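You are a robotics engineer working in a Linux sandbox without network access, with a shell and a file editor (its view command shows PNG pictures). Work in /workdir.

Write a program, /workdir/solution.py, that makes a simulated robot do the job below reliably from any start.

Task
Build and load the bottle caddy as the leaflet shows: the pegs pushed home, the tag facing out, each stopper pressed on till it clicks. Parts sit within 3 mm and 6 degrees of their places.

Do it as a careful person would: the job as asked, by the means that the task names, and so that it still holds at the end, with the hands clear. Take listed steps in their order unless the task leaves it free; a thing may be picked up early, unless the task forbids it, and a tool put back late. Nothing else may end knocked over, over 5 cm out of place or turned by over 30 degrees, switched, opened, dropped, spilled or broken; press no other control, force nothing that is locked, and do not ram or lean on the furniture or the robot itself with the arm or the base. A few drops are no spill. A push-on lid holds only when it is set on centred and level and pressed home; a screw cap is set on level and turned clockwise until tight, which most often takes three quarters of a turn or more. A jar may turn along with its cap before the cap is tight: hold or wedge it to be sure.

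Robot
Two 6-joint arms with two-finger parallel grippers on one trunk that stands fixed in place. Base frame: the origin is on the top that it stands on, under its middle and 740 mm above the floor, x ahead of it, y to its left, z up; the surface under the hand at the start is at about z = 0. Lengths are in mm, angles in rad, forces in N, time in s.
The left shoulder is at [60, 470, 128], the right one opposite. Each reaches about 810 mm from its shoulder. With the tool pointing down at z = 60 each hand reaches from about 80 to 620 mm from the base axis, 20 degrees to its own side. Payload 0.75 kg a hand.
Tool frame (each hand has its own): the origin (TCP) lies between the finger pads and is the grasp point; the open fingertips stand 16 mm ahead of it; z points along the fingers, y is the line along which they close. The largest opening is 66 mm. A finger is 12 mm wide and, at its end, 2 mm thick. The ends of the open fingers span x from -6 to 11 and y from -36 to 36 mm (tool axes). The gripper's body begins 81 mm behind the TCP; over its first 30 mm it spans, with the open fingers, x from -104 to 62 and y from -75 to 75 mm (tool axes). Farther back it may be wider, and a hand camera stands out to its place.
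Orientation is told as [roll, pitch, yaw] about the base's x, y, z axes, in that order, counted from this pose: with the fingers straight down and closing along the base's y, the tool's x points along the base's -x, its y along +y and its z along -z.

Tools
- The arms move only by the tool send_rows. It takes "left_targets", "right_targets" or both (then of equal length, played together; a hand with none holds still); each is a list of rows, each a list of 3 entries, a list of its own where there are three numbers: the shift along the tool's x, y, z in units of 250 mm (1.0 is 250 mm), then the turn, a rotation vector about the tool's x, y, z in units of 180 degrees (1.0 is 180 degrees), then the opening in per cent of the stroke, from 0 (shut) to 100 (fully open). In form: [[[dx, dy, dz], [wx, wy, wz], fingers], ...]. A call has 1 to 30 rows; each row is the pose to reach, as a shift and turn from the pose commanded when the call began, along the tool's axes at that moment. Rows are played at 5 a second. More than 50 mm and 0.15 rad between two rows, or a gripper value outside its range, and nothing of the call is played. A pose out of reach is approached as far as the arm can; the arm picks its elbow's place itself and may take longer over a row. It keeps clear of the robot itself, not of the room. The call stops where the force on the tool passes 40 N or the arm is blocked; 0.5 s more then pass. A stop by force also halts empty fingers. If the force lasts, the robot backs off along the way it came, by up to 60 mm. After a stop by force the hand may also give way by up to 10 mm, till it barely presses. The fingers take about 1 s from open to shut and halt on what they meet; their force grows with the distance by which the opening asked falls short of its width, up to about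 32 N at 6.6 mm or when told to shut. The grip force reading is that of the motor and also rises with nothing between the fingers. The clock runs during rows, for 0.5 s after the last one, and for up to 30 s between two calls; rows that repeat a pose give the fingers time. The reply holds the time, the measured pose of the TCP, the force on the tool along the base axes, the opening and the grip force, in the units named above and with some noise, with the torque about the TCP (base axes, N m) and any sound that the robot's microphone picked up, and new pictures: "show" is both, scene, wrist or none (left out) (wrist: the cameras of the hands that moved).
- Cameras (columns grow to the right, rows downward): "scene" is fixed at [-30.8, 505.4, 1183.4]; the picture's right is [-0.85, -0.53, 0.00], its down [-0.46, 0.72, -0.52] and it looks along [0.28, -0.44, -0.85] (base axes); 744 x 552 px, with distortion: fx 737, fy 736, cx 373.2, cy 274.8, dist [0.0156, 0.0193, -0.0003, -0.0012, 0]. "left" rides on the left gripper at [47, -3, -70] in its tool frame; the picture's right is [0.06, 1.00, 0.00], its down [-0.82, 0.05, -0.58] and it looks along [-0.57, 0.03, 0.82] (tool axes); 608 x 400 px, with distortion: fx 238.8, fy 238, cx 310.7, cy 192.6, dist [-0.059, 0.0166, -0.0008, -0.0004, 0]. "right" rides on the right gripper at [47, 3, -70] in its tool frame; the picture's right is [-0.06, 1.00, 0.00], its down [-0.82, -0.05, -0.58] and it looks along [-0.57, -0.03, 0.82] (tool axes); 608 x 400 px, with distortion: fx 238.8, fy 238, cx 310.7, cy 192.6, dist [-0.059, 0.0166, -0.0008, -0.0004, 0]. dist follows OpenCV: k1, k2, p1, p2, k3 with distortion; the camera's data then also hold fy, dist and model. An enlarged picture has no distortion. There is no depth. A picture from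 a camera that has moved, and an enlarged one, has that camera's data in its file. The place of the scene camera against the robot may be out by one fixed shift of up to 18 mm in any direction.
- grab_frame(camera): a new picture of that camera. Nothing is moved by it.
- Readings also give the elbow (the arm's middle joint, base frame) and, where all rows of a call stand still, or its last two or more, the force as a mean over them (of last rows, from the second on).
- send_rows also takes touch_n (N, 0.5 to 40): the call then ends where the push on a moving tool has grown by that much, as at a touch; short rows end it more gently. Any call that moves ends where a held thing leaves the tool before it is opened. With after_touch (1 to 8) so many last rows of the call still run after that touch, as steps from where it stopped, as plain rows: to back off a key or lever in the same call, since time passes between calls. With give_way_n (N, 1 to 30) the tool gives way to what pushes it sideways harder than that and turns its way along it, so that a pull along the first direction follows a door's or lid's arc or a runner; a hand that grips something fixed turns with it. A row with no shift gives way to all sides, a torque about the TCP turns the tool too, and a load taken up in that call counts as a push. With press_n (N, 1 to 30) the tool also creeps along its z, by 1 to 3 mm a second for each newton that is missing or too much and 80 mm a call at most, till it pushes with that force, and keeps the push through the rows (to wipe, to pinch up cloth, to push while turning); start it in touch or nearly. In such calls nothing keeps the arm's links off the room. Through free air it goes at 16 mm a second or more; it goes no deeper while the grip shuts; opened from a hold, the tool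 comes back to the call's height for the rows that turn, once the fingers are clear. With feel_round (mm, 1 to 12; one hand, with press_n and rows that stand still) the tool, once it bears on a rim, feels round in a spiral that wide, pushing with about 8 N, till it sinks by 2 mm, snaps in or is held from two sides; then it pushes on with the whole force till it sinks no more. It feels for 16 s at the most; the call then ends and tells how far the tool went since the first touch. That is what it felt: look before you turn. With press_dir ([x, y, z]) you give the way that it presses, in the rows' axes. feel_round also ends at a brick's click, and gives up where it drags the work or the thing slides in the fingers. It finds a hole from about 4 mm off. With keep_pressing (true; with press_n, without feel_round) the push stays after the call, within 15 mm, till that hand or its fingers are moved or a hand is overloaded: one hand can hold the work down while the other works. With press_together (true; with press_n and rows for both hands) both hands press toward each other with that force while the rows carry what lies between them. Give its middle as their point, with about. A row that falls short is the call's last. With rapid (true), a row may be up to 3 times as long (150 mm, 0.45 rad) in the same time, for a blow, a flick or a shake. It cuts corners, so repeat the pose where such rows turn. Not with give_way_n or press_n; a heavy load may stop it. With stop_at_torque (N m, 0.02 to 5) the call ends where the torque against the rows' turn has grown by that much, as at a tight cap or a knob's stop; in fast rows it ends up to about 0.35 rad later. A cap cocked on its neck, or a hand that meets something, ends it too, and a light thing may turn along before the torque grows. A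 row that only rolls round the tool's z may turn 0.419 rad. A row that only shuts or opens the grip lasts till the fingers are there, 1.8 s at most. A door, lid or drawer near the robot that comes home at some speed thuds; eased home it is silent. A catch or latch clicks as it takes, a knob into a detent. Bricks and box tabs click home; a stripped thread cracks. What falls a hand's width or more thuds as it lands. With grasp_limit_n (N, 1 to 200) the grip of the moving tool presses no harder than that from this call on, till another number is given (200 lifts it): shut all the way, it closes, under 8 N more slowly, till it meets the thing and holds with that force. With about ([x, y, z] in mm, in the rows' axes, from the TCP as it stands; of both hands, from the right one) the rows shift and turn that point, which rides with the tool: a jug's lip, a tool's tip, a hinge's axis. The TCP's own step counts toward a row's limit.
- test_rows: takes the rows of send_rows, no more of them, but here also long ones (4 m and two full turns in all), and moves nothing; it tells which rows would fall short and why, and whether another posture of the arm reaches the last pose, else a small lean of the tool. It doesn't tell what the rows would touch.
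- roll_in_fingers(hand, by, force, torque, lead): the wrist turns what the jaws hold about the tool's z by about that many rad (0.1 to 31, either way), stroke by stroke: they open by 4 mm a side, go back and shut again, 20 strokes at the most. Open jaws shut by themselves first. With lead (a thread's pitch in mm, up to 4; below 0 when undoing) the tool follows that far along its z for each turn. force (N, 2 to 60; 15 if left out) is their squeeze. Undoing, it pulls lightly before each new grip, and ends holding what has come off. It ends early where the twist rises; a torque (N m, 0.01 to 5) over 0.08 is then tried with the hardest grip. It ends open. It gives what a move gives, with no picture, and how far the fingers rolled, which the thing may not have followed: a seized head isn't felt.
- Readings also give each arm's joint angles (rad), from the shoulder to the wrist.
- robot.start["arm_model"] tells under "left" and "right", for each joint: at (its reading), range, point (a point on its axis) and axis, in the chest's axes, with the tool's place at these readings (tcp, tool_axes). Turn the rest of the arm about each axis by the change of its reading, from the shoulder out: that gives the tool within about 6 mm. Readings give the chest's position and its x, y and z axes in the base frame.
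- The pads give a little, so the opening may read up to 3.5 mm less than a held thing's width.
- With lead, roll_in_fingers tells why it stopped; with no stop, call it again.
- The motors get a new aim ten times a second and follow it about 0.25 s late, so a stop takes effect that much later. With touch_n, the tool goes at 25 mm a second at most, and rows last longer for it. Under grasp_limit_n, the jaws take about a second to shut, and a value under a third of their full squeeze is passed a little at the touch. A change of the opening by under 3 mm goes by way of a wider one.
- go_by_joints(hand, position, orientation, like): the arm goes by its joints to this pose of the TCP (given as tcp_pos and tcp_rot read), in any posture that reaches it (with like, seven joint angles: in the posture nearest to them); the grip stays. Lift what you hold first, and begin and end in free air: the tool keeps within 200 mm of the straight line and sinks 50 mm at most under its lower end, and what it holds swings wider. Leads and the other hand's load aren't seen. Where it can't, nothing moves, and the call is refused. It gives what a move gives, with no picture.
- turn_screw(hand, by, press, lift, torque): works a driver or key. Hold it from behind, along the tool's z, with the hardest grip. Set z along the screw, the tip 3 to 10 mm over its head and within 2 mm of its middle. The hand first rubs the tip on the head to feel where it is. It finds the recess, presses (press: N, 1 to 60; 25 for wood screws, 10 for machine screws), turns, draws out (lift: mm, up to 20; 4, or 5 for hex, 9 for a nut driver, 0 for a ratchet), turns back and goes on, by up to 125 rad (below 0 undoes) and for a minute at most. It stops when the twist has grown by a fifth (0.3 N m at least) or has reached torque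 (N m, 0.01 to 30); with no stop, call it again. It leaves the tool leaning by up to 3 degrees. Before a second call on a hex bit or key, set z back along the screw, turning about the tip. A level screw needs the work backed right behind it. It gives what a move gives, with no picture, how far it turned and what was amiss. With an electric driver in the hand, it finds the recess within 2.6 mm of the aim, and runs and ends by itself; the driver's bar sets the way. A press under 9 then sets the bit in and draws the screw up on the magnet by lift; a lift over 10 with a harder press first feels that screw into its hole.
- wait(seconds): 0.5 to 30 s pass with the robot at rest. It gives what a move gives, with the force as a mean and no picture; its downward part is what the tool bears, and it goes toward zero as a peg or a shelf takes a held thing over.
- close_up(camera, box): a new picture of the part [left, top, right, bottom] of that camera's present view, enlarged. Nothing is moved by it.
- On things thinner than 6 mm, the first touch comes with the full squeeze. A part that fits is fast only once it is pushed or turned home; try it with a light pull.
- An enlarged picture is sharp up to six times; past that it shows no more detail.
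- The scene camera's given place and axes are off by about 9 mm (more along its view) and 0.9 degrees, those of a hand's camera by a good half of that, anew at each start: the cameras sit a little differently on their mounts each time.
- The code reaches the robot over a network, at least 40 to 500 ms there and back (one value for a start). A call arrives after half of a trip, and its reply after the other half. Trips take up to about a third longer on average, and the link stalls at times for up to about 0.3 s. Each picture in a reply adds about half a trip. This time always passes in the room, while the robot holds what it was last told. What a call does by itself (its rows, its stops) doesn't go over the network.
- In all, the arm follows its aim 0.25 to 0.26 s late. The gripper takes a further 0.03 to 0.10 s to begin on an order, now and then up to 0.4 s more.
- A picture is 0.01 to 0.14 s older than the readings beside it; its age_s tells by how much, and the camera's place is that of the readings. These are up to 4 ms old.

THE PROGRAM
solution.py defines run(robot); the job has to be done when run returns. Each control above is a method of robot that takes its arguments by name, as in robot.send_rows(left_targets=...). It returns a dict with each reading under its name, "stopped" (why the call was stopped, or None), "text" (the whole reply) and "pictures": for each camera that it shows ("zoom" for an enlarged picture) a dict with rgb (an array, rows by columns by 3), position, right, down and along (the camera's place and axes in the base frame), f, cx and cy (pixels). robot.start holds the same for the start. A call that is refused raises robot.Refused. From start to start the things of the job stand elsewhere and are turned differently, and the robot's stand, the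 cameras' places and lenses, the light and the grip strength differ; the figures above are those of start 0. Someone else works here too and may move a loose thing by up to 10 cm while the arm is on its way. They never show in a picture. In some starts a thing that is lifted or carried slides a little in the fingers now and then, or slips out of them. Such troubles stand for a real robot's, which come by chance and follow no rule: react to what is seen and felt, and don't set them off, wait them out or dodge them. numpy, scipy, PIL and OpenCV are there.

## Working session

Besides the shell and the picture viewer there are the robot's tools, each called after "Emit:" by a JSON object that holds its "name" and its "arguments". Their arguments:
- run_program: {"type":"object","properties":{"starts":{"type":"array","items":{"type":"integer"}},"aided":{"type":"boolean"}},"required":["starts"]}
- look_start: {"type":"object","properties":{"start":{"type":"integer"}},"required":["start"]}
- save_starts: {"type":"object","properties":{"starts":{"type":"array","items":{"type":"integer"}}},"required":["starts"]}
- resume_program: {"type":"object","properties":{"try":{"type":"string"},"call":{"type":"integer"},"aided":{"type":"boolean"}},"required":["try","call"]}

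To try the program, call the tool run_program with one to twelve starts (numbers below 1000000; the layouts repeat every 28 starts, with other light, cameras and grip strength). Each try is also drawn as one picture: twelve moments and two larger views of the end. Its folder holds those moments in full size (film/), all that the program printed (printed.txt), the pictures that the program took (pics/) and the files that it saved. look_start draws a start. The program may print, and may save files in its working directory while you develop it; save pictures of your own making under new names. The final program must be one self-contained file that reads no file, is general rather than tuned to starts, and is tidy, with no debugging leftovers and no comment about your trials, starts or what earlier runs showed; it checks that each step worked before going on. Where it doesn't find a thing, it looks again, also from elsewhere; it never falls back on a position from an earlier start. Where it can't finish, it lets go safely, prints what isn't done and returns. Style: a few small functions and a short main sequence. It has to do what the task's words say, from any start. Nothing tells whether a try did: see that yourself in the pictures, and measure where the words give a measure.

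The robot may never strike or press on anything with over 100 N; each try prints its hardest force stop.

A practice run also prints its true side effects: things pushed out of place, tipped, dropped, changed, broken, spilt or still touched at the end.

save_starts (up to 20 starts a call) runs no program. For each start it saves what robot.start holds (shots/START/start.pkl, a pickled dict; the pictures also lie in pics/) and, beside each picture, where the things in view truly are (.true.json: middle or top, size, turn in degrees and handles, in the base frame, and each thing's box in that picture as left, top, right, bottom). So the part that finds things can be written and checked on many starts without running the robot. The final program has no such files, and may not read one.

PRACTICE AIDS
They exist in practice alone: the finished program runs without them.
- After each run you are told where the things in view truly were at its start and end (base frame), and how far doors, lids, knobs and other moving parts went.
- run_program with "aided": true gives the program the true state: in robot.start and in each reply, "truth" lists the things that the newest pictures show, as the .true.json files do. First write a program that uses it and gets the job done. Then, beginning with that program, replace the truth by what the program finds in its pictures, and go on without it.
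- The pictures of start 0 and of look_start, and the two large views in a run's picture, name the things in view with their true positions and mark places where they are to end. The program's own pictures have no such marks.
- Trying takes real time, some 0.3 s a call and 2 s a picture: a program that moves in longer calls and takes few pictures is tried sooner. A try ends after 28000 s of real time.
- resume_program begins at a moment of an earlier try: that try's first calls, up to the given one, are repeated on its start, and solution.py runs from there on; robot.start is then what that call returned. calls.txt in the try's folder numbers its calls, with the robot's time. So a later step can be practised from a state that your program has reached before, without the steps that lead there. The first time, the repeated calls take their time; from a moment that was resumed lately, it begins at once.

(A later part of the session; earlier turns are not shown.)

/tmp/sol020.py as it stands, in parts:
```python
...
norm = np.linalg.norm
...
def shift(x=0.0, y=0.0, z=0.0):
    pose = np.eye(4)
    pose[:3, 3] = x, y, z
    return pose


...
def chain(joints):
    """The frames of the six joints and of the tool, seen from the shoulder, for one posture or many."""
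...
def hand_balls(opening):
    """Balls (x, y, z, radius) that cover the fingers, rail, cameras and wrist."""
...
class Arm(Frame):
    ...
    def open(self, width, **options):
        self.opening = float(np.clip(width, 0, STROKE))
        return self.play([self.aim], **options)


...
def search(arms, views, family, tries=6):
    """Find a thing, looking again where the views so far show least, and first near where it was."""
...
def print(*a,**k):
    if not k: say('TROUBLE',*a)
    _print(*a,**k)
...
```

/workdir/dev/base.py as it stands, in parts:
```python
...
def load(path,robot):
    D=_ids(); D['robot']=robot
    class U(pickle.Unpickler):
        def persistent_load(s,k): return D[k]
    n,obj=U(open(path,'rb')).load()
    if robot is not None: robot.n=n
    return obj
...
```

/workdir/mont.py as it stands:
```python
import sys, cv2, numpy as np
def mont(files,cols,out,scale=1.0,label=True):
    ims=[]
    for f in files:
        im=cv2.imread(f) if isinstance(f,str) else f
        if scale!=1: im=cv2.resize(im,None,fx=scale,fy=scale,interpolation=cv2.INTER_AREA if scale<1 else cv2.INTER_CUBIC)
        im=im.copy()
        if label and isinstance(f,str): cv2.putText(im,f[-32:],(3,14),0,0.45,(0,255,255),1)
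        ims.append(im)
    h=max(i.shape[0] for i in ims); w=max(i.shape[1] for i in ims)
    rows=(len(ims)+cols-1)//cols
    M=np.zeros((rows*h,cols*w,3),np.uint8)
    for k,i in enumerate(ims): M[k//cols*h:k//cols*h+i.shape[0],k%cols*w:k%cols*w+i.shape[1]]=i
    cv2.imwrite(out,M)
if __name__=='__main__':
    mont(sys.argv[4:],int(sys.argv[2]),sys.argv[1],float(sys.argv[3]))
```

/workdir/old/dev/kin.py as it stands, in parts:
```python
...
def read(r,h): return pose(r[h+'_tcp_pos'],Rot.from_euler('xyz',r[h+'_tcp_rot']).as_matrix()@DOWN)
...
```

```bash
cd /workdir && ls runs/020_start129; awk '/^== 5/,/^== 7/' runs/020_start129/log.txt | cut -c1-170 | head -150
```

```text
calls.txt
ck.txt
film
film.png
log.txt
o_001.png
o_002.png
o_003.png
o_004.png
o_005.png
o_006.png
o_007.png
o_008.png
o_009.png
o_010.png
o_011.png
o_012.png
o_013.png
o_014.png
o_015.png
o_016.png
o_017.png
o_018.png
o_019.png
o_020.png
o_021.png
o_022.png
o_023.png
o_024.png
o_025.png
o_026.png
o_027.png
o_028.png
o_029.png
o_030.png
o_031.png
o_032.png
o_033.png
o_034.png
o_035.png
o_036.png
o_037.png
o_038.png
o_039.png
o_040.png
o_041.png
o_042.png
o_043.png
o_044.png
o_045.png
o_046.png
o_047.png
o_048.png
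o_049.png
o_050.png
o_051.png
o_052.png
o_053.png
o_054.png
o_055.png
o_056.png
o_057.png
o_058.png
o_059.png
o_060.png
o_061.png
o_062.png
o_063.png
o_064.png
o_065.png
o_066.png
o_067.png
o_068.png
o_069.png
o_070.png
o_071.png
o_072.png
o_073.png
o_074.png
o_075.png
o_076.png
o_077.png
o_078.png
o_079.png
o_080.png
o_081.png
o_082.png
o_083.png
o_084.png
o_085.png
o_086.png
o_087.png
o_088.png
o_089.png
o_090.png
o_091.png
o_092.png
o_093.png
o_094.png
o_095.png
o_096.png
o_097.png
o_098.png
o_099.png
o_100.png
o_101.png
o_102.png
o_103.png
o_104.png
o_105.png
o_106.png
o_107.png
o_108.png
o_109.png
pics
printed.txt
solution.py
step0.ck
step1.ck
step2.ck
step3.ck
step4.ck
step5.ck
stock.pkl
survey.pkl
touch.pkl
== 5 bottle 315 cpu 71
TAKE right brown bottle [ 291. -232. 89.] c316
o78 c320 bottle 0.83 0.80 0.83 /202 s0.9 [-0.2 -0.7 0.3 -0.3 0. -0. ]  
o79 c322 bottle 0.83 0.84 0.83 /204 s0.7 [ 0.3 -0.3 0.5 0. 0.1 0. ]  
settle 0.4 in 0
c325 F [-2. -1. 5.] 
o80 c327 bottle 0.85 0.85 0.85 /194 s0.2 [-0.4 -0.9 0.1 -0.4 0.1 0. ]  rel [-216.9 -179.3 16.6 0.2 -0.1 10.3]
o81 c330 caddy 0.67 0.72 /94 s0.4 [ 0.7 -0.2 -0.3 0.1 -0.1 0.2]  
o82 c333 caddy 0.96 /268 s1.3 [ 0.1 0.7 -1. -0.1 -0. 0.2]  
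o82 c333 bottle 0.76 0.74 0.76 /192 s0.2 [ 1.2 -0.4 -1. -0.2 0.4 0.1]  rel [ -3.7 28.9 110.2 -0.1 -0.2 -0.2]
settle 0.5 in 1
o83 c336 caddy 0.90 /315 s1.2 [-0.6 -0.7 -0.8 -0.1 0. -0. ]  
o83 c336 bottle 0.82 0.82 0.82 /196 s0.6 [-0.1 -0.3 0.6 0.2 0. -0.1]  rel [-0.6 0.2 89.4 -0.1 0.3 0.3]
settle 0.8 in 0
o84 c338 caddy 0.90 /315 s1.1 [-0.6 -0.7 -0.8 -0.1 0. 0. ]  
o84 c338 bottle 0.81 0.81 0.82 /201 s0.8 [-0.3 -1.2 0.6 -0. 0.1 -0.1]  rel [-0.3 0. 84.3 -0.2 0.2 -0.1]
settle 0.6 in 1
o85 c341 caddy 0.91 /321 s1.4 [-0.4 -0.7 -0.7 -0.1 0.1 -0. ]  
o85 c341 bottle 0.85 0.84 0.83 /160 s1.8 [-0.9 -3.2 1.5 -1.1 0.1 0.1]  rel [ 1.5 1.3 35.6 0.5 -0.4 0.3]
o86 c342 caddy 0.91 /64 s0.6 [-0.9 -0.3 -0.2 -0. 0.1 -0.1]  
o86 c342 bottle 0.71 /187 s2.1 [ 0.3 1.5 -1.6 0.6 -0.5 -0.1]  rel [-0. 0.5 36. 0.1 0.1 0.3]
settle 0.5 in 1
o87 c345 caddy 0.93 /319 s1.5 [-0.7 -0.6 -0.6 -0.1 0.1 -0. ]  
o87 c345 bottle 0.80 0.82 0.82 /129 s0.7 [-1.2 -3.2 1.1 -1. 0.6 0.2]  rel [ 0.9 1.1 5.9 0.2 -0.8 0.3]
settle 0.7 in 0
c347 F [-1. -8. -2.] rel [ 0.1 -0.8 2.3 -0.1 -0.1 -0.2]
o88 c349 caddy 0.95 /323 s1.4 [-0.6 -0.5 -0.7 -0. 0.1 -0. ]  
o88 c349 bottle 0.71 0.78 /153 s0.8 [-0.9 -2.4 3.1 -0.8 0.6 0. ]  
RESULT brown bottle [ 0.5 2.7 0.1 -0. 0.3 -0.2] []
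TROUBLE bottle: the brown bottle doesn't sit right
TAKE left brown bottle [160. 13. 97.] c351
o89 c355 caddy 0.89 /182 s0.8 [-1.2 -0.6 -0.1 -0. 0.1 -0.1]  
o89 c355 bottle 0.50 0.55 0.54 /184 s1.4 [ 0.6 -3.3 0.5 -1.7 -0.6 0. ] NOT SEEN 
LOOK_FOR brown bottle [160. 12. 97.] c355
o90 c357 caddy 0.94 /336 s0.4 [-1.2 0.7 -0.3 -0. -0. -0.1]  
o90 c357 handle 0.82 /148 s0.5 [-0. -0.3 0. 0. -0. 0.1]  
o90 c357 divider 0.68 /114 s1.0 [-0.8 -0.1 -0.1 0. -0. -0. ]  
o90 c357 tag 0.95 /60 s0.7 [-0.2 -0.4 0.1 0.1 0. 0.1]  
o90 c357 bottle 0.80 /164 s1.3 [-2.1 -0.9 0.3 -0.3 -0.3 0. ]  
o90 c357 peg 0.00 /0 s0.0 [0. 0. 0. 0. 0. 0.] NOT SEEN 
o90 c357 peg 0.98 /121 s1.3 [ 1.2 -1.1 -0.5 -0.1 -0.1 0.5]  
o91 c357 caddy 0.87 /142 s0.8 [ 0. 0.6 -0.2 0.1 -0.1 0.1]  
o91 c357 handle 0.98 /159 s1.5 [ 0.3 0.8 -0.8 0. 0. 0. ]  
o91 c357 divider 0.54 /72 s0.5 [ 0.1 -0.2 -0.1 -0.1 0.1 0.1] NOT SEEN 
o91 c357 tag 0.00 /0 s0.0 [0. 0. 0. 0. 0. 0.] NOT SEEN 
o91 c357 bottle 0.69 /185 s2.0 [ 2.4 -0. 1. 0.2 -0.3 0. ]  
o91 c357 peg 1.00 /63 s2.1 [-0.5 -0.1 0.2 -4.3 -4.3 -6.3]  
o91 c357 peg 1.00 /47 s1.7 [-0.4 -0.3 0. 0. 0.3 1.3]  
found caddy [191. -26. 43.] 0.52 2
TROUBLE bottle: the brown bottle was not where it had been
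o92 c362 caddy 0.92 /286 s0.5 [ 0.2 0.1 -0.6 0.1 0. 0.1]  
o92 c362 bottle 0.75 0.75 /133 s0.4 [-0.7 -0.7 2.8 0.4 0.3 0. ]  
RESULT brown bottle [ 0.4 3.2 0. 0.1 0.2 -0.2] []
TROUBLE bottle: the brown bottle doesn't sit right
TAKE left brown bottle [160. 13. 97.] c364
o93 c367 caddy 0.85 0.85 0.83 /336 s0.9 [ 0.5 -0.4 -0.3 0.3 0. -0.1]  
o93 c367 bottle 0.76 0.72 0.41 /66 s2.2 [-0.6 2.3 -1. 2.2 0.3 0. ]  
o94 c369 caddy 0.85 0.84 0.84 /297 s0.6 [-0.2 0.1 0.1 0.1 0.1 -0. ]  
o94 c369 bottle 0.32 0.31 0.39 /57 s1.3 [-0.7 -0.1 0.8 0.7 -0.7 -3.6] NOT SEEN 
o95 c371 caddy 0.82 0.81 0.81 /342 s0.6 [ 0.2 0.2 -0.2 -0. 0. 0. ]  
o95 c371 bottle 0.40 0.43 0.42 /65 s0.9 [-1.8 1.6 0.4 2. -0.3 -0.1] NOT SEEN 
LOOK_FOR brown bottle [160. 14. 97.] c371
o96 c373 caddy 0.95 /334 s0.4 [-1.3 0.3 -0.3 -0. -0. -1.1]  
o96 c373 handle 0.82 /148 s0.3 [ 0. -0.2 0.1 -0. -0. 0.1]  
o96 c373 divider 0.68 /114 s0.4 [-0.2 -0.1 -0. -0. -0. 0. ]  
o96 c373 tag 0.93 /61 s0.6 [ 0.1 0.3 -0.1 0. 0. 0.1]  
o96 c373 bottle 0.82 /164 s2.0 [-2.8 -2.5 0.2 -2.2 -0.1 0. ]  
o96 c373 peg 0.00 /0 s0.0 [0. 0. 0. 0. 0. 0.] NOT SEEN 
o96 c373 peg 0.98 /121 s0.4 [ 0.1 0.1 -0. 0. -0.1 0.4]  
o97 c373 caddy 0.88 /338 s1.6 [ 1.6 -0.1 -0.1 0.2 -0.1 0.2]  
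o97 c373 handle 0.75 /97 s1.2 [ 0. -0.1 -0.2 0.2 0.1 0.2]  
o97 c373 divider 0.62 /39 s0.7 [ 0.2 0.1 -0.2 -0. 0.1 0.2]  
o97 c373 tag 0.00 /0 s0.0 [0. 0. 0. 0. 0. 0.] NOT SEEN 
o97 c373 bottle 0.25 /60 s0.9 [-1. -0.5 0. -0.2 0.2 0. ] NOT SEEN 
o97 c373 peg 0.97 /78 s1.3 [ 0. 0.5 -0.5 -1. -0.7 -2.2]  
o97 c373 peg 0.86 /28 s1.5 [-0.7 0.3 -0.1 0.3 0.2 0.9]  
found caddy [191. -26. 43.] 0.53 2
TROUBLE bottle: the brown bottle was not where it had been
o98 c378 caddy 0.92 /295 s0.6 [-0.1 0.6 -0.7 0. 0. 0.1]  
o98 c378 bottle 0.77 0.79 /143 s1.0 [ 2.8 -1.4 2.7 0.5 0.1 0. ]  
RESULT brown bottle [ 0.5 3. 0. 0.1 0.1 -0.2] []
TROUBLE bottle: the brown bottle doesn't sit right
TAKE left brown bottle [159. 13. 97.] c380
o99 c383 caddy 0.93 /255 s1.2 [-1.1 -1. -0.2 0.2 -0. 0. ]  
o99 c383 bottle 0.56 0.51 0.51 /189 s1.1 [-0.4 -0.5 1.1 0.1 0.2 0. ] NOT SEEN 
LOOK_FOR brown bottle [160. 13. 97.] c383
o100 c385 caddy 0.94 /336 s0.4 [-0.9 -0.3 -0.3 -0. 0. -1.3]  
o100 c385 handle 0.79 /148 s0.3 [ 0. -0.1 0.1 -0. -0. 0. ]  
o100 c385 divider 0.69 /113 s0.4 [-0.2 -0.1 -0. -0. 0. -0. ]  
o100 c385 tag 0.93 /60 s1.1 [ 0.2 0.4 -0.2 0.1 0. 0.1]  
o100 c385 bottle 0.82 /164 s1.2 [-1.9 -0.9 0.2 -0.4 -0.2 0. ]  
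o100 c385 peg 0.00 /0 s0.0 [0. 0. 0. 0. 0. 0.] NOT SEEN 
o100 c385 peg 0.97 /121 s0.3 [ 0. 0.1 -0. 0. -0.1 0.2]  
o101 c385 caddy 0.82 /249 s1.0 [-0.1 -0. -0.5 0. -0. 0.3]  
o101 c385 handle 0.96 /189 s1.4 [-0.2 0.2 -0.3 0.2 0.2 0.1]  
o101 c385 divider 0.77 /26 s0.6 [ 0.2 0. -0.1 -0. 0. -0.1]  
o101 c385 tag 0.00 /0 s0.0 [0. 0. 0. 0. 0. 0.] NOT SEEN 
o101 c385 bottle 0.70 /185 s2.3 [ 2.5 -0.7 1.1 0. -0.3 0. ]  
o101 c385 peg 0.95 /83 s1.2 [-0.9 -0.6 0.3 -0.3 -0.6 -1.1]  
o101 c385 peg 0.83 /46 s1.2 [-0.5 0.2 -0.1 0. 0.1 0.1]  
found caddy [191. -26. 43.] 0.56 2
TROUBLE bottle: the brown bottle was not where it had been
o102 c390 caddy 0.94 /325 s0.7 [-0.3 0.4 -0.7 0. 0. 0.1]  
o102 c390 bottle 0.76 0.77 /151 s0.5 [-1. -1. 3.3 0.4 0.1 0. ]  
RESULT brown bottle [ 0.7 3. 0. 0. 0.1 -0.2] []
TROUBLE bottle: the brown bottle doesn't sit right
TAKE left brown bottle [159. 13. 97.] c392
o103 c395 caddy 0.86 /265 s0.9 [ 0.1 -1.6 0.1 -0.1 0.2 0.1]  
o103 c395 bottle 0.63 0.71 0.69 /52 s0.5 [-0.6 -1.2 -0.4 0.1 0.2 -0. ]  
o104 c397 caddy 0.85 0.85 0.85 /254 s1.8 [ 0.1 0.4 -0.2 0.4 0. -0.1]  
o104 c397 bottle 0.66 0.68 0.63 /62 s3.8 [-0.4 -2.2 3.7 -1.3 -0.4 -0. ]  
settle 0.3 in 1
c401 F [ 1. -5. -0.] 
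o105 c403 bottle 0.77 0.71 0.71 /52 s1.2 [ 2.7 3.3 0.7 1. -1.2 0. ]  rel [ 3.1 0.9 4.5 0.8 0.6 -0.2]
o106 c405 caddy 0.97 /317 s1.1 [ 0.3 -0.7 -0.4 -0.2 0. -0.2]  
o106 c405 bottle 0.83 0.84 0.84 /147 s2.0 [-10.3 1.5 1.3 1.6 4.7 -0.2]  rel [1.6 0.8 6.4 0.7 0.6 0.2]
o107 c406 caddy 0.84 /189 s2.3 [ 2.5 -0.6 -0. -0.1 -0.2 0.3]  
o107 c406 bottle 0.88 /57 s2.9 [ 1.7 0.2 -1.6 -0.3 -0.7 0. ]  rel [2.3 2.5 7.9 1.3 1. 0.1]
settle 0.6 in 1
o108 c409 caddy 0.96 /301 s1.1 [ 0.6 -0.6 -0.9 0. 0. -0. ]  
o108 c409 bottle 0.84 0.85 0.86 /148 s1.6 [-11. 3.6 -0.3 1.8 4.9 -0.2]  rel [ 0.8 -0.2 6.3 -0.5 -0.3 0. ]
settle 0.8 in 1
c412 F [-1. 7. -3.] rel [-0.6 -0.6 2.3 0.2 0.2 0.1]
o109 c414 caddy 0.97 /303 s1.1 [ 0.5 -0.8 -0.8 0. -0. -0. ]  
o109 c414 bottle 0.88 /169 s2.2 [-2.1 0.5 0.7 -0.4 -0.2 0. ]  
RESULT brown bottle [-2.7 1.8 0.1 -0.3 0. 0.1] []
TROUBLE bottle: the brown bottle doesn't sit right
TROUBLE Stopped, as too many attempts went wrong. Not done: bottle, bottle, bottle, bottle, stopper, stopper, stopper, stopper.
== end 417 cpu 98
```

```bash
cd /workdir && python3 -c "
import json,glob
f=sorted(glob.glob('shots/0/pics/*scene*.true.json'))[0]
for t in json.load(open(f))[:30] if isinstance(json.load(open(f)),list) else json.load(open(f)).items(): print(str(t)[:230])
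" | head -12; grep -h "RESULT.*bottle" runs/020*/log.txt | awk '{gsub(/[\[\]]/," "); printf "%s %.1f | ", $2, sqrt($4*$4+$5*$5)}'; echo; sed -n '/^#DEV/,$p' dev/base.py
```

```text
('time_s', 0.0)
('things', [{'name': 'bottle caddy', 'centre': [303.0, 1.0, 43.0], 'size': [156.0, 162.0, 86.0], 'yaw': 67.0, 'tilt': 0, 'foot_top_z': [0.0, 86.0], 'box': [339, 246, 442, 378]}, {'name': 'cross divider', 'centre': [339.0, 215.0, 4
green 1.3 | brown 2.7 | brown 1.7 | brown 1.4 | green 2.6 | green 3.4 | green 0.7 | green 2.8 | green 3.7 | green 2.5 | brown 1.6 | brown 1.1 | green 3.6 | green 3.5 | green 1.4 | brown 3.5 | brown 1.5 | green 0.6 | green 1.4 | brown 1.2 | brown 1.4 | green 2.4 | green 1.2 | green 1.6 | green 2.7 | green 2.2 | brown 1.0 | green 3.2 | green 1.3 | brown 2.1 | brown 0.5 | brown 2.2 | brown 1.1 | green 3.7 | green 1.0 | brown 2.8 | brown 3.2 | brown 3.2 | brown 3.0 | brown 2.7 | green 1.2 | green 3.1 | green 2.2 | brown 1.1 | green 2.1 | green 1.5 | brown 3.2 | brown 3.5 | brown 2.2 | brown 2.8 | brown 1.7 | green 1.5 | brown 2.7 | brown 3.2 | brown 3.0 | brown 3.1 | brown 3.2 | green 3.9 | green 2.3 | brown 4.4 | brown 4.0 | brown 3.8 | brown 2.2 | brown 1.9 | green 3.8 | green 2.0 | brown 1.4 | green 1.6 | green 0.7 | brown 1.2 | 
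#DEV
import os,pickle,json,sys,time
np.set_printoptions(precision=2,suppress=True,linewidth=200)
sys.path.insert(0,'/workdir')
from mont import mont
def loadpic(f):
    p=json.load(open(f[:-4]+'.json')); p={k:(np.array(v) if isinstance(v,list) else v) for k,v in p.items()}
    p['rgb']=cv2.imread(f)[:,:,::-1].copy(); return p
def truth(s):
    T={}
    for c in ['scene','left','right']:
        for t in json.load(open(f'/workdir/shots/{s}/pics/000_{c}.true.json'))['things']:
            T[(t['name'],tuple(t['centre']))]=t
    return list(T.values())
def tw(T):
    t=to_twist(T); t[3:]/=DEG; return t
def overlay(view,things,others=None,k=1,txt=''):
    im=cv2.resize(view.rgb[:,:,::-1],None,fx=k,fy=k,interpolation=cv2.INTER_CUBIC)
    for t in things:
        P,u,n,ch=visible_edges(view,t,things if others is None else others)
        for p,c in zip(u,ch.any(1)):
            x,y=np.round((p+.5)*k-.5).astype(int); im[y:y+1+(k>1.5),x:x+1+(k>1.5)]=(0,255,0) if c else (255,0,255)
    cv2.putText(im,txt,(3,14),0,0.5,(0,255,255),1)
    return im
def darkmask(v):
    g=cv2.GaussianBlur(v.rgb.astype(np.float32),(0,0),1.5)
    m=((g.max(2)<75)&(g[...,0]<g[...,2]+6)).astype(np.uint8)
    m=cv2.morphologyEx(m,cv2.MORPH_OPEN,np.ones((5,5)))
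    v.free[cv2.dilate(m,np.ones((11,11)))>0]=0
def thing_of(t):
    n=t['name']; x,y,z=t['centre']; P=on_table(x,y,t['yaw']*DEG,t['foot_top_z'][0])
    if n=='bottle caddy': return Thing(n,CADDY,P@shift(y=3.8))
    if n=='cross divider': return Thing(n,DIVIDER,P@turn(z=-np.pi/2))
    if n=='locking peg': return Thing(n,PEG,P@shift(-12.5,0,9)@turn(y=np.pi/2))
    if 'small' in n: return Thing(n,BOTTLES[BROWN if 'brown' in n else GREEN],P)
    if n.endswith('stopper'): return Thing(n,STOPPERS[YELLOW if 'yel' in n else WHITE],P@shift(z=28)@turn(x=np.pi) if t['tilt']>150 else P)
    S={'handle board':HANDLE,'chalk tag':TAG,'slotted board stand':STAND,'stopper block':STRIP}.get(n)
    return S and Thing(n,S,P)
def rectify(v,F,x0,x1,y0,y1,k):
    X,Y=np.meshgrid(np.arange(x0,x1,1/k),np.arange(y1,y0,-1/k))
    im=v.sample(v.project(apply(F,np.dstack([X,Y,0*X])))).clip(0,255)[:,:,::-1]
    im=(255*(im/255)**0.7).astype(np.uint8).copy()
    st=10 if k<8 else 2
    for x in range(x0-x0%st,x1,st):
        for y in range(y0-y0%st,y1+1,st): cv2.circle(im,(round((x-x0)*k),round((y1-y)*k)),1 if x%(5*st)==0 or y%(5*st)==0 else 0,(0,255,255) if x*y else (0,0,255),-1)
    return im
def readpose(r,h):
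    M=shift(*r[h+'_tcp_pos']); M[:3,:3]=Rotation.from_euler('xyz',r[h+'_tcp_rot']).as_matrix(); return M@DOWN
def true_things(T):
    out=[x for x in map(thing_of,T) if x]
    for t in T:
        if t['name']=='leaflet': out.append(Thing('leaflet',LEAFLET,on_table(*t['centre'][:2],t['yaw']*DEG)@shift(y=-95)@turn(x=-28*DEG)))
    return out
class Counted:
    def __init__(s,r,n=0): s.r=r; s.n=n; s.start=r.start; s.Refused=r.Refused; s.last=r.start
    def __getattr__(s,k):
        f=getattr(s.r,k)
        def g(**a):
            s.n+=1; s.last=f(**a); return s.last
        return g
def _ids():
    G=globals(); D={k:v for k,v in G.items() if isinstance(v,(Shape,Thing)) and k.isupper() or isinstance(v,type) and v.__module__==Shape.__module__ or type(v)==type(_ids) and v.__module__==Shape.__module__}
    D.update({f'B{k}':v for k,v in BOTTLES.items()}); D.update({f'S{k}':v for k,v in STOPPERS.items()}); return D
def save(name,robot,obj):
    D={id(v):k for k,v in _ids().items()}; D[id(robot)]='robot'
    class P(pickle.Pickler):
        def persistent_id(s,o): return D.get(id(o))
    with open(f'{name}.ck','wb') as f: P(f).dump((robot.n,obj))
    open('ck.txt','a').write(f'{name} {robot.n}\n')
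def load(path,robot):
    D=_ids(); D['robot']=robot
    class U(pickle.Unpickler):
        def persistent_load(s,k): return D[k]
    n,obj=U(open(path,'rb')).load()
    if robot is not None: robot.n=n
    return obj
def say(*a): print(*[' '.join(str(x).split()) for x in a],file=open('log.txt','a'))
def snap(name,view,things,world):
    im=overlay(view,things,world.things,1,name); im[cv2.Canny(view.free*255,1,2)>0]=(0,255,255); cv2.imwrite(f'o_{name}.png',im,[cv2.IMWRITE_PNG_COMPRESSION,1])
```

```bash
cd /workdir && rm -f v/a.png; python3 mont.py v/a.png 3 0.85 runs/020_start129/o_{084,085,086,087,088,108}.png
```

```text
(no output)
```

View /workdir/v/a.png

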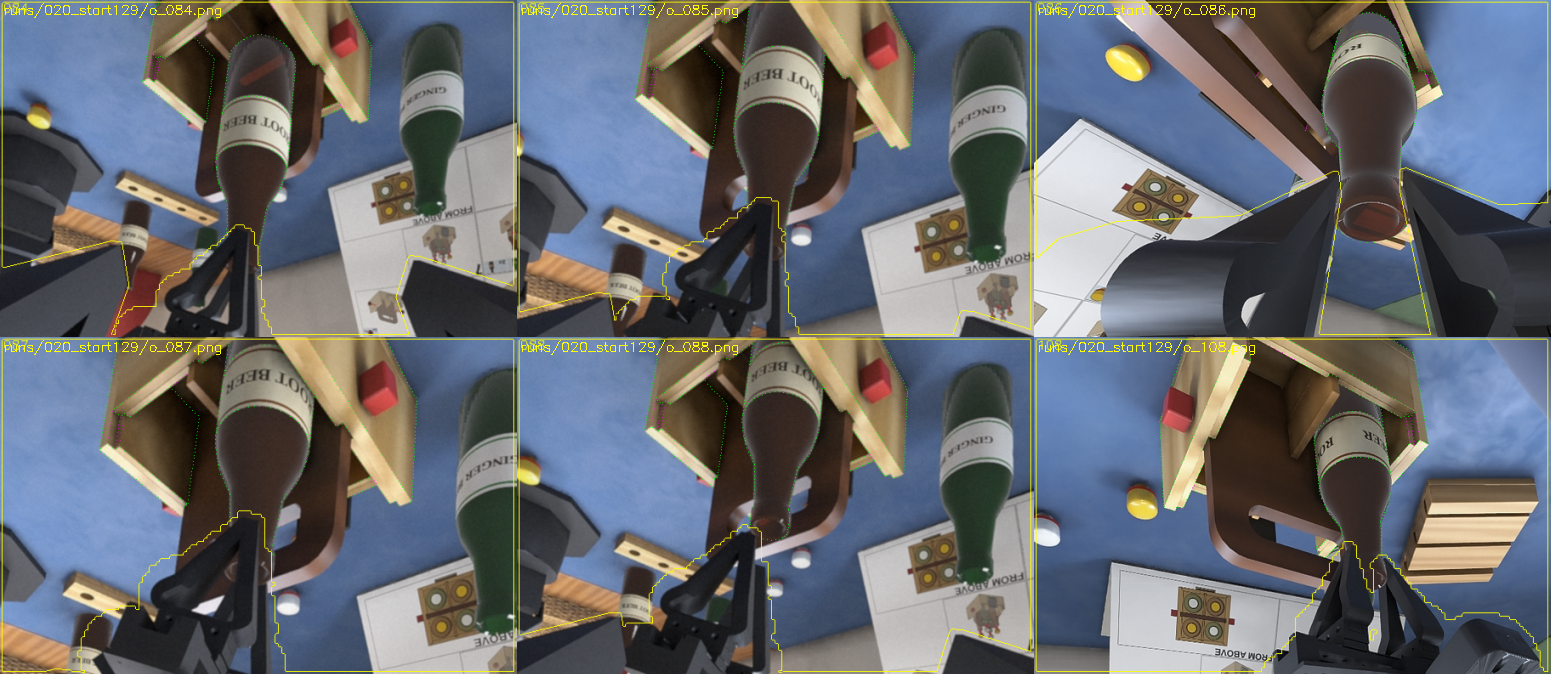

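```bash
cd /workdir && awk '/^== 3/,/^== 4/' runs/020_start121/log.txt | grep -E "^c[0-9]+ [PF]|peg.*rel|TROUBLE" | cut -c1-140 | head -48; cat src/h_find.py | sed -n '120,231p'
```

```text
c196 F [-1. 1. 4.] 
o41 c198 peg 0.89 /79 s0.4 [ 0.2 0.1 -0.3 0. -0.6 -0.2]  rel [ 28.2 -112.3 -224.4 146.2 -0.3 -0.8]
o43 c205 peg 0.95 /63 s1.6 [-0.9 -1.1 1.5 -0.5 0.7 0.2]  rel [ -4.8 2.5 -57. -0.3 0.3 0.7]
o44 c206 peg 0.81 /42 s1.2 [ 0.2 0. -0.6 0.2 -0.6 -0.8]  rel [ -4.3 2.4 -55.2 0. -0.4 0.3]
o45 c208 peg 0.85 0.95 /58 s2.4 [-2.2 -1.6 1.1 -1.8 3. 0.1]  rel [ 0.6 -2.7 -32.1 -0.8 2.7 0.2]
o46 c209 peg 0.81 /43 s3.9 [ 1.3 0.4 -1.5 1.3 -3.2 -1.2]  rel [ 1.9 -2.5 -30.5 0.4 -0.7 -1. ]
c212 F [-10. 8. -2.] rel [ 0.3 0.5 -20.6 0.1 0.3 0. ]
o47 c213 peg 0.95 /44 s0.5 [-0.6 0.1 -0.1 0. 0.3 -0.1]  rel [ -0.2 0.7 -20.5 0.2 0.6 -0. ]
o48 c214 peg 0.73 /48 s2.5 [-0.1 -0.1 -1. -0.2 -0.4 0.2]  rel [ -0.1 0.4 -18.6 0.1 -0.5 0. ]
c215 P [-7. 7. -2.] rel [ 0.3 -0.2 -18.5 -0.1 -0.3 -0.3]  
c216 P [-7. 7. -2.] rel [ 0.1 -4.5 -10.4 0.9 -0.2 -0.3]  
c217 P [-9. 9. -2.] rel [ 0.1 -2.9 -8.9 0.2 -0.3 -0.3]  
c218 P [-9. 10. -3.] rel [ 0.2 -2.9 -4.3 0.7 -0.1 -0.1]  
c219 P [-7. 6. -5.] rel [-0.3 -4. -4.4 0.7 0.1 -0.3]  
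o49 c220 peg 0.93 /42 s0.8 [-0.4 0. 0.3 0.1 1. -0.2]  rel [ -0.7 1. -15. 2.4 1. -0.4]
o50 c221 peg 0.79 /47 s1.9 [-0.4 -0.1 -0.9 -0.2 0.1 -0.4]  rel [ -0.2 1.1 -13.1 2.3 0.3 -0.8]
c222 P [ 1. 1. -2.] rel [ 0. 2.3 -14.7 1.2 0.4 -0.7]  
c223 P [ 5. -4. -1.] rel [-0.2 1.1 -7.6 1.3 -0.1 -0. ]  
c224 P [-2. 3. -3.] rel [-0.4 -1.7 -4.3 0.8 -0. -0.1]  
c225 P [-2. 3. -3.] rel [-0.3 -1.2 -4.6 1. 0.2 0.1]  
o51 c226 peg 0.92 /36 s0.2 [-0.1 0. 0.1 0. 0.3 -0. ]  rel [ -0.4 1.2 -14.5 2. 0.5 0. ]
o52 c227 peg 0.79 /48 s2.5 [-0.7 -0.1 -1.2 -0.3 0.2 0.5]  rel [ -0.3 1.2 -12.8 2. -0.9 0.3]
c228 P [-8. 8. -4.] rel [ -1.1 0.6 -14.6 1. -0.4 -0.2]  
c229 P [-8. 8. -3.] rel [-1.4 -5.2 -7.6 1.2 -0.5 -0.3]  
c230 P [-9. 10. -3.] rel [-3. -2.4 -4.9 0.6 -0.6 -0.1]  
c231 P [-2. 2. -4.] rel [-2.8 -2.8 -5.2 0.8 -0.2 0. ]  
o53 c232 peg 0.74 0.76 0.63 /17 s0.3 [ 0.1 -0. -0.1 -0.1 -1.8 -0. ]  rel [-3. -2.7 -5. 0.8 -0.3 0.1]
o54 c233 peg 0.85 /47 s1.6 [-0.9 -0. -0.9 -0.1 0.9 0.3]  rel [ -3.4 1.5 -13. 2.3 -0.9 0.1]
c234 F [ 0. 0. -2.] rel [ -3.2 2. -15. 2.4 -0.8 0. ]
TROUBLE peg: the peg isn't seen in its place
TROUBLE peg: the peg isn't seen in its place
TROUBLE peg: the peg isn't seen in its place
TROUBLE peg: the peg isn't seen in its place
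TROUBLE peg: the peg isn't seen in its place
TROUBLE peg: the peg isn't seen in its place
TROUBLE peg: the peg isn't seen in its place
TROUBLE peg: the peg isn't seen in its place
TROUBLE Stopped, as too many attempts went wrong. Not done: peg, tag, bottle, bottle, bottle, bottle, stopper, stopper, stopper, stopper.
    world.things += [part for part in family if part not in world.things]
    scores = np.array([sketch.scores(view, votes, pose[None])[0] for view, votes in polls])
    for k, part in itertools.product(np.argsort(-scores)[:(scores > 0.1).sum()], family):
        world.observe(views[k].recalled(), part)
    return True


def kit(world):
    """The things to look for, the large ones first, each with what is on it."""
    stand, foot = Thing("stand", STAND, np.eye(4)), Thing("leaflet", LEAFLET_FOOT, np.eye(4))
    boards = [world.loosen(Thing(name, shape, shift(0, y, 8), stand), (1.5, 0.7, 0.2, 1.5, 0.2, 0.5))
              for name, shape, y in (("handle", HANDLE, 50), ("divider", DIVIDER, -5), ("tag", TAG, -55))]
    small = (2 * [("green bottle", BOTTLES[GREEN]), ("brown bottle", BOTTLES[BROWN])] + [("block", STRIP)]
             + 2 * [("peg", PEG)] + 2 * [("white stopper", STOPPERS[WHITE])] + 2 * [("yellow stopper", STOPPERS[YELLOW])])
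    return [[stand] + boards, [Thing("caddy", CADDY, np.eye(4))],
            [foot, Thing("leaflet", LEAFLET, turn(x=-28 * DEG), foot)],
            *([Thing(name, shape, np.eye(4))] for name, shape in small)]


def face_holder(world, views, caddy, former):
    """Of the caddy's four turns, take the one that best suits its outline and the brass of the tag's holder."""
    def merit(pose):
        caddy.local, total = pose, 5 * pose[:3, 0] @ former[:3, 0]
        for view in views:
            pixels = view.recalled().project(apply(pose, CADDY.points[CADDY.points[:, 1] < -78]))
            pixels = np.round(pixels[view.shows(pixels)]).astype(int)
            columns, rows = pixels[view.cast(pixels, world.things)[1] == BRASS].T
            total += ((view.votes[rows, columns, BRASS] > 0) - 0.05).sum() + 30 * world.match(view, caddy).share
        return total

    world.place(caddy, max([caddy.local @ turn(z=k * np.pi / 2) for k in range(4)], key=merit), SPOTTED)


def overhead_view(arms):
    """A picture of the fixed camera, without what the arms hide."""
    world, view = arms[0].world, View(arms[0].robot.grab_frame(camera="scene")["pictures"]["scene"])
    view.camera = world.overhead = world.overhead or world.loosen(Frame(view.told), (12, 12, 18, 1, 1, 1))
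    for arm in arms:
        arm.mask(view.recalled())
    return view


def search(arms, views, family, tries=6):
    """Find a thing, looking again where the views so far show least, and first near where it was."""
    world, thing, former = arms[0].world, family[0], family[0].pose
    for attempt in range(tries + 1):
        found = find(world, views, family)
        if found and thing.shape is CADDY:
            face_holder(world, views, thing, former)
        for arm in arms:
            arm.note(arm.reply)
        if found or attempt == tries:
            return found
        spots = CHANCE.uniform((0, -540, 5), (610, 540, 5), (600, 3))
        others = [other for other in world.things if other not in (world.room, *family)]
        spots = spots[np.min([gaps(other, spots) for other in others], axis=0) > 12]
        seen = norm(spots - former[:3, 3], axis=1) / 60 * (thing in world.things)
        for view in views:
            rays = spots - view.pose[:3, 3]
            in_sight = view.shows(view.project(spots)) & (cast_things(others, view.pose[:3, 3], rays)[0] > 1)
            seen += in_sight * 2 * view.f / norm(rays, axis=1)
        arm = min(arms, key=lambda arm: norm(arm.shoulder[:3, 3] - spots[seen.argmin()]))
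        with suppress(Trouble):
            park(arm.partner)
            view_from_aside(arm, spots[seen.argmin(), None], [UP], 420, 0.8)
        views.append(arm.view(arm.robot.grab_frame(camera=arm.side)["pictures"][arm.side]))


def look_for(arm, thing):
    """Find a thing that isn't where it was."""
    arms, thing = [arm, arm.partner], thing.parent or thing
    views = [overhead_view(arms), arm.view(arm.robot.grab_frame(camera=arm.side)["pictures"][arm.side])]
    if not search(arms, views, arm.world.family(thing)):
        raise Lost(f"the {thing.name} can't be found")


def check_table(arms):
    """Look for each thing in whose place the fixed camera sees the bare table."""
    world, view = arms[0].world, overhead_view(arms)
    bare = colour_votes(view)[..., RED] == -2
    for thing in world.all(CADDY, STAND, STRIP, PEG, *BOTTLES.values(), *STOPPERS.values()):
        points = apply(thing.pose, thing.shape.edges(np.zeros(3))[0])
        pixels = view.project(points - 4 * unit(points - thing.middle))
        columns, rows = np.round(pixels[view.shows(pixels)]).astype(int).T
        if thing.parent is None and bare[rows, columns].sum() > (0.6 if thing.shape is PEG else 0.3) * len(points):
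            look_for(min(arms, key=lambda arm: norm(arm.pose[:3, 3] - thing.middle)), thing)


def take_stock(arms):
    """Look the table over, find everything on it, and learn the errors of arms and cameras on the way."""
    world, views = arms[0].world, []
    for arm in arms:
        pictures = survey(arm)
        arm.find_fingers(pictures)
        views += [arm.view(picture) for picture in pictures]
        arm.note(arm.reply)
    views.append(overhead_view(arms))
    families = kit(world)
    doubts = world.cover.copy()
    for family in families:
        needed = family[0].shape not in (STRIP, LEAFLET_FOOT)
        if not search(arms, views, family, 8 if needed else 1) and needed:
            raise Lost(f"a {family[0].name} can't be found")
    world.cover = np.pad(doubts, (0, len(world.cover) - len(doubts)))
    things = [thing for family in families for thing in family if thing in world.things]
    for thing in things:
        world.loosen(thing, 0 if thing.parent else SPOTTED)
    for view, thing in itertools.product(views[3:] + views[:3], things):
        world.observe(view.recalled(), thing)
    for arm in arms:
        arm.note(arm.reply)
    world.room.local = shift(max(640, *(thing.corners[:, 0].max() + 50 * (thing.shape in KINDS) for thing in things)))
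```

```bash
cd /workdir && cat dev/m_body.py; head -12 dev/base.py; cat > dev/t6.py <<'E'
exec(open('dev/base.py').read())
D=pickle.load(open('runs/021_start15/body.pkl','rb'))
import collections
print(collections.Counter(re.sub(r'[-0-9.]+','#',t)[:260] for s,j,t in D).most_common(8))
E
python3 dev/t6.py; grep -m3 -A2 "EXTRA" runs/020_start127/log.txt | cut -c1-400
```

```text
def run(robot):
    L,R=arms=wake(robot); out=[]; G=np.random.default_rng(int(robot.start['left_tcp_pos'][0]*10)); a=L if G.uniform()<0.5 else R
    while len(out)<260:
        az=G.uniform(-2,2); r=G.uniform(110,200); z=G.choice([20,20,60,120,175])
        lean=G.uniform(0,46)*DEG; d=G.uniform(-np.pi,np.pi)
        T=turn(z=az)@shift(r,0,z-128)@turn(lean*np.cos(d),lean*np.sin(d))@turn(z=G.uniform(-2.6,2.6))@DOWN
        j=posture(T); h=posture(turn(z=az)@shift(110,0,40)@turn(z=-az)@T)
        if joint_room(j)<0 or joint_room(h)<0: continue
        path=list(np.linspace(a.aim,h,8)[1:])+list(np.linspace(h,j,4)[1:])
        rows=[[(t[:3]/250).tolist(),(t[3:]/np.pi).tolist(),70] for q in path for t in [to_twist(inverse(chain(a.aim)[6])@chain(q)[6])]]
        try: out.append((a.side,j,robot.test_rows(**{a.side+'_targets':rows})['text']))
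        except robot.Refused as e: out.append((a.side,j,'REFUSED '+str(e)))
    pickle.dump(out,open('body.pkl','wb'))
import glob,os,pickle,json,sys
os.environ.setdefault('OPENBLAS_NUM_THREADS','1')
for _f in sorted(glob.glob('/workdir/src/*.py')):
    exec(compile(open(_f).read(),_f,'exec'),globals())
#DEV
import os,pickle,json,sys,time
np.set_printoptions(precision=2,suppress=True,linewidth=200)
sys.path.insert(0,'/workdir')
from mont import mont
def loadpic(f):
    p=json.load(open(f[:-4]+'.json')); p={k:(np.array(v) if isinstance(v,list) else v) for k,v in p.items()}
    p['rgb']=cv2.imread(f)[:,:,::-1].copy(); return p
[('every row is in reach', 169), ("left hand would fall short: row # (row #: the arm would meet the robot's body; short by # mm and # rad; no clear posture reaches the last pose from here; it does with the tool turned by [#, #, #] rad about the base axes)", 27), ("left hand would fall short: row # (row #: the arm would meet the robot's body; short by # mm and # rad; no clear posture reaches the last pose from here)", 26), ("left hand would fall short: row #, # (row #: the arm would meet the robot's body; short by # mm and # rad; no clear posture reaches the last pose from here)", 12), ('left hand would fall short: row #, #, #, # (row #: joint # at its end (# is at the shoulder); short by # mm and # rad; another posture of the arm reaches the last pose)', 9), ('left hand would fall short: row #, #, #, # (row #: joint # at its end (# is at the shoulder); short by # mm and # rad; no clear posture reaches the last pose from here)', 5), ('left hand would fall short: row #, #, #, # (row #: joint # at its end (# is at the shoulder); short by # mm and # rad; no clear posture reaches the last pose from here; it does with the tool turned by [#, #, #] rad about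 the base axes)', 5), ('left hand would fall short: row #, #, #, #, # (row #: joint # at its end (# is at the shoulder); short by # mm and # rad; another posture of the arm reaches the last pose)', 4)]
c231 F [ 0. -2. 5.]  EXTRA left hand out of reach, approached as far as the arm can: row 2 (row 2: the arm would meet the robot's body; short by 11.0 mm and 0.0 rad)
o58 c232 peg 0.84 0.84 0.84 /104 s1.5 [-0.5 -0.3 -0. 0.2 0.3 0. ]  
c233 F [ 2. -1. 4.]  EXTRA left hand out of reach, approached as far as the arm can: row 1 (row 1: the arm would meet the robot's body; short by 4.0 mm and 0.017 rad)
c234 F [ 1. -1. 7.]  EXTRA left hand out of reach, approached as far as the arm can: row 6 (row 6: the arm would meet the robot's body; short by 6.0 mm and 0.0 rad)
c235 F [-0. -1. 5.]  EXTRA left hand out of reach, approached as far as the arm can: row 1 (row 1: the arm would meet the robot's body; short by 25.0 mm and 0.017 rad)
c236 F [ 0. -1. 5.]  EXTRA left hand out of reach, approached as far as the arm can: row 1 (row 1: the arm would meet the robot's body; short by 23.0 mm and 0.017 rad)
```

```bash
cd /workdir && cat > dev/t6.py <<'E'
exec(open('dev/base.py').read())
D=[d for d in pickle.load(open('runs/021_start15/body.pkl','rb')) if 'body' in d[2] or 'every' in d[2]]
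J=np.array([d[1] for d in D]); y=np.array(['body' in d[2] for d in D])
sh=np.array([float(re.search(r'short by ([0-9.]+)',d[2]).group(1)) if 'body' in d[2] else 0 for d in D])
T=shift(z=128)@chain(J)[6]; B=hand_balls(46)
C=B[:,:3]@np.swapaxes(T[:,:3,:3],1,2)+T[:,None,:3,3]
res=[]
for cx in (-20,-10,0,10,20):
  for z1 in (0,20,40,60,80,100,128):
    for kr in (0,1):
      g=(np.sqrt((C[...,0]-cx)**2+C[...,1]**2+np.maximum(C[...,2]-z1,0)**2)-kr*B[:,3]).min(1)
      e=[((g<t)!=y).sum() for t in range(60,170)]
      res.append((min(e),'caps',cx,z1,kr,60+np.argmin(e),g[y].max().round(),(g[~y]<g[y].max()).sum()))
for hx in range(40,140,10):
  for hy in range(40,140,10):
    for z1 in range(0,130,10):
      g=(norm(np.maximum(abs(C)-(hx,hy,z1),0),axis=-1)-B[:,3]).min(1)
      e=[((g<t)!=y).sum() for t in range(-20,100)]
      res.append((min(e),'box',hx,hy,z1,-20+np.argmin(e),g[y].max().round(),(g[~y]<g[y].max()).sum()))
for r in range(40,140,10):
    for z1 in range(0,130,10):
      g=(np.hypot(np.maximum(norm(C[...,:2],axis=-1)-r,0),np.maximum(C[...,2]-z1,0))-B[:,3]).min(1)
      e=[((g<t)!=y).sum() for t in range(-20,100)]
      res.append((min(e),'cyl',r,z1,0,-20+np.argmin(e),g[y].max().round(),(g[~y]<g[y].max()).sum()))
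for k in ('caps','box','cyl'):
  for r in sorted([r for r in res if r[1]==k])[:3]: print(*r)
print(len(y),y.sum())
E
python3 dev/t6.py
```

```text
10 caps 0 20 1 119 133.0 27
11 caps 0 0 1 128 144.0 29
12 caps -10 20 1 128 141.0 32
11 box 40 40 30 72 97.0 47
11 box 40 40 50 70 81.0 34
11 box 50 40 60 58 76.0 44
10 cyl 50 60 0 60 70.0 21
10 cyl 60 60 0 53 62.0 20
10 cyl 70 40 0 48 78.0 49
234 65
```

```bash
cd /workdir && grep -H "EXTRA" runs/0{1,2}*/log.txt | grep -v 020_start127 | sed 's/.*runs\///; s/\/log.txt.*EXTRA/ /' | sed 's/[-0-9.]\+ mm/# mm/g; s/row [0-9, ]\+/row #/g' | cut -c1-150 | awk '{k=$0; sub(/^[^ ]* /,"",k); gsub(/[0-9.]/,"",k); n[k]++; if(n[k]<=12) w[k]=w[k]" "$1} END{for(k in n) print n[k], k, w[k]}' | sed 's/_start/:/g' | sort -rn | cut -c1-260 | head -20; grep -B8 -A22 "EXTRA" runs/020_start133/log.txt | grep -m1 -B8 -A22 -iE "slip|left the|leav" | cut -c1-150; grep -h TROUBLE runs/020*/log.txt | sort | uniq -c | sort -rn | cut -c1-120
```

```text
42  left hand out of reach, approached as far as the arm can: row #(row #: the arm would meet the other arm; short by # mm and  rad)  015:29 015:29 015:29 015:29 015:29 015:29 015:29 015:29 015:29 015:29 015:29 015:29
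1  stopped in row #(right hand): the arm was blocked (hand on something outside); the commanded pose is now the measured one  017:49
1  stopped in row #(left hand): the held thing left the tool; the commanded pose is now the measured one  020:133
o9 c63 stand 0.89 /295 s2.0 [-1.1 2. 1. 0. 0.1 0. ]  
o9 c63 handle 0.91 /96 s0.7 [-0. 0.1 0.8 -0.1 0. 0. ]  
o10 c65 stand 0.82 0.82 0.83 /256 s1.1 [ 0.1 0.3 0.9 -0.2 -0.1 -0. ]  
o10 c65 handle 0.96 /96 s0.7 [ 0. 0.1 0.8 0. -0.1 -0. ]  
settle 0.9 in 0
c68 F [ 0. -1. 5.] 
o11 c70 handle 0.70 0.68 1.00 /42 s2.2 [ -0.1 -1.1 -31.8 -0.4 -0.1 -0.6]  rel [294.7 88.4 4.4 0.8 0. 60.6]
KEYS {'stopped in row 1 (left hand)': 'the held thing left the tool; the commanded pose is now the measured one'}
c71 F [ 5. -2. 4.] rel [294. 87.5 6.8 0.5 0. 60.5] EXTRA stopped in row 1 (left hand): the held thing left the tool; the commanded pose is now the mea
TROUBLE handle: the left arm was held up on its way: stopped in row 1 (left hand): the held thing left the tool; the commanded pose is now the measure
LOOK_FOR handle [379. 305. 84.] c74
o12 c76 handle 0.91 /275 s6.8 [ 1.3 7.5 5.1 1.6 -0.1 0.9]  
found handle [380. 311. 84.] 1.00 2
TAKE left handle [380. 311. 84.] c78
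o13 c81 handle 0.76 0.83 0.83 /96 s4.0 [ 0.2 0.2 4. 0. -0. 0.2]  
o14 c83 handle 0.93 0.92 0.92 /96 s5.8 [ 0.2 0.4 5.9 0. -0.1 -0. ]  
settle 0.6 in 0
c86 F [-1. -1. 7.] 
o15 c88 handle 1.00 /69 s3.4 [ 0.8 -0.4 7. -0.2 -0.2 0.2]  rel [299.1 90.6 26.6 -0.5 1. 61.1]
o16 c92 caddy 0.88 /421 s1.2 [ 1.2 0.5 0.5 -0.1 -0. -0.1]  
o17 c94 caddy 0.93 /212 s0.3 [ 0.7 -0.4 -0. -0. -0.1 0. ]  
o17 c94 handle 0.92 /290 s2.5 [ 2.1 -1.7 3.8 -0.8 1.3 -0. ]  rel [ 3.3 -2.3 108.8 0. 1. 0.2]
settle 0.7 in 2
c98 F [ 7. -16. 4.] rel [-1.1 0.4 74.9 0.5 3.8 -0. ]
o18 c99 caddy 0.95 /188 s0.9 [ 0.6 0.1 -0.8 -0.1 -0. -0.1]  
o18 c99 handle 0.94 /263 s0.6 [ 0.6 0.1 -0.4 -0.1 0. 0.1]  rel [-1. 0.2 75. 0.4 3.8 0.1]
c100 F [ 6. -16. 4.] rel [-0.2 0.6 75.4 0.4 3.8 0.1]
settle 1.0 in 0
c101 F [-5. 13. -9.] rel [ 0.4 1.2 68.8 0.2 1.5 -0. ]
o19 c102 caddy 0.96 /191 s0.6 [ 0.5 0.8 -0.5 -0.1 -0. 0. ]  
     19 TROUBLE bottle: the brown bottle doesn't sit right
     15 TROUBLE bottle: the green bottle doesn't sit right
      8 TROUBLE peg: the peg isn't seen in its place
      8 TROUBLE peg: the fingers missed the peg
      7 TROUBLE bottle: the brown bottle was not where it had been
      2 TROUBLE Stopped, as too many attempts went wrong. Not done: peg, tag, bottle, bottle, bottle, bottle, stopper, s
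      1 TROUBLE stopper: the white stopper was not where it had been
      1 TROUBLE peg: the peg was not where it had been
      1 TROUBLE handle: the left arm was held up on its way: stopped in row 1 (left hand): the held thing left the tool;
      1 TROUBLE Stopped, as too many attempts went wrong. Not done: bottle, bottle, bottle, bottle, stopper, stopper, st
```

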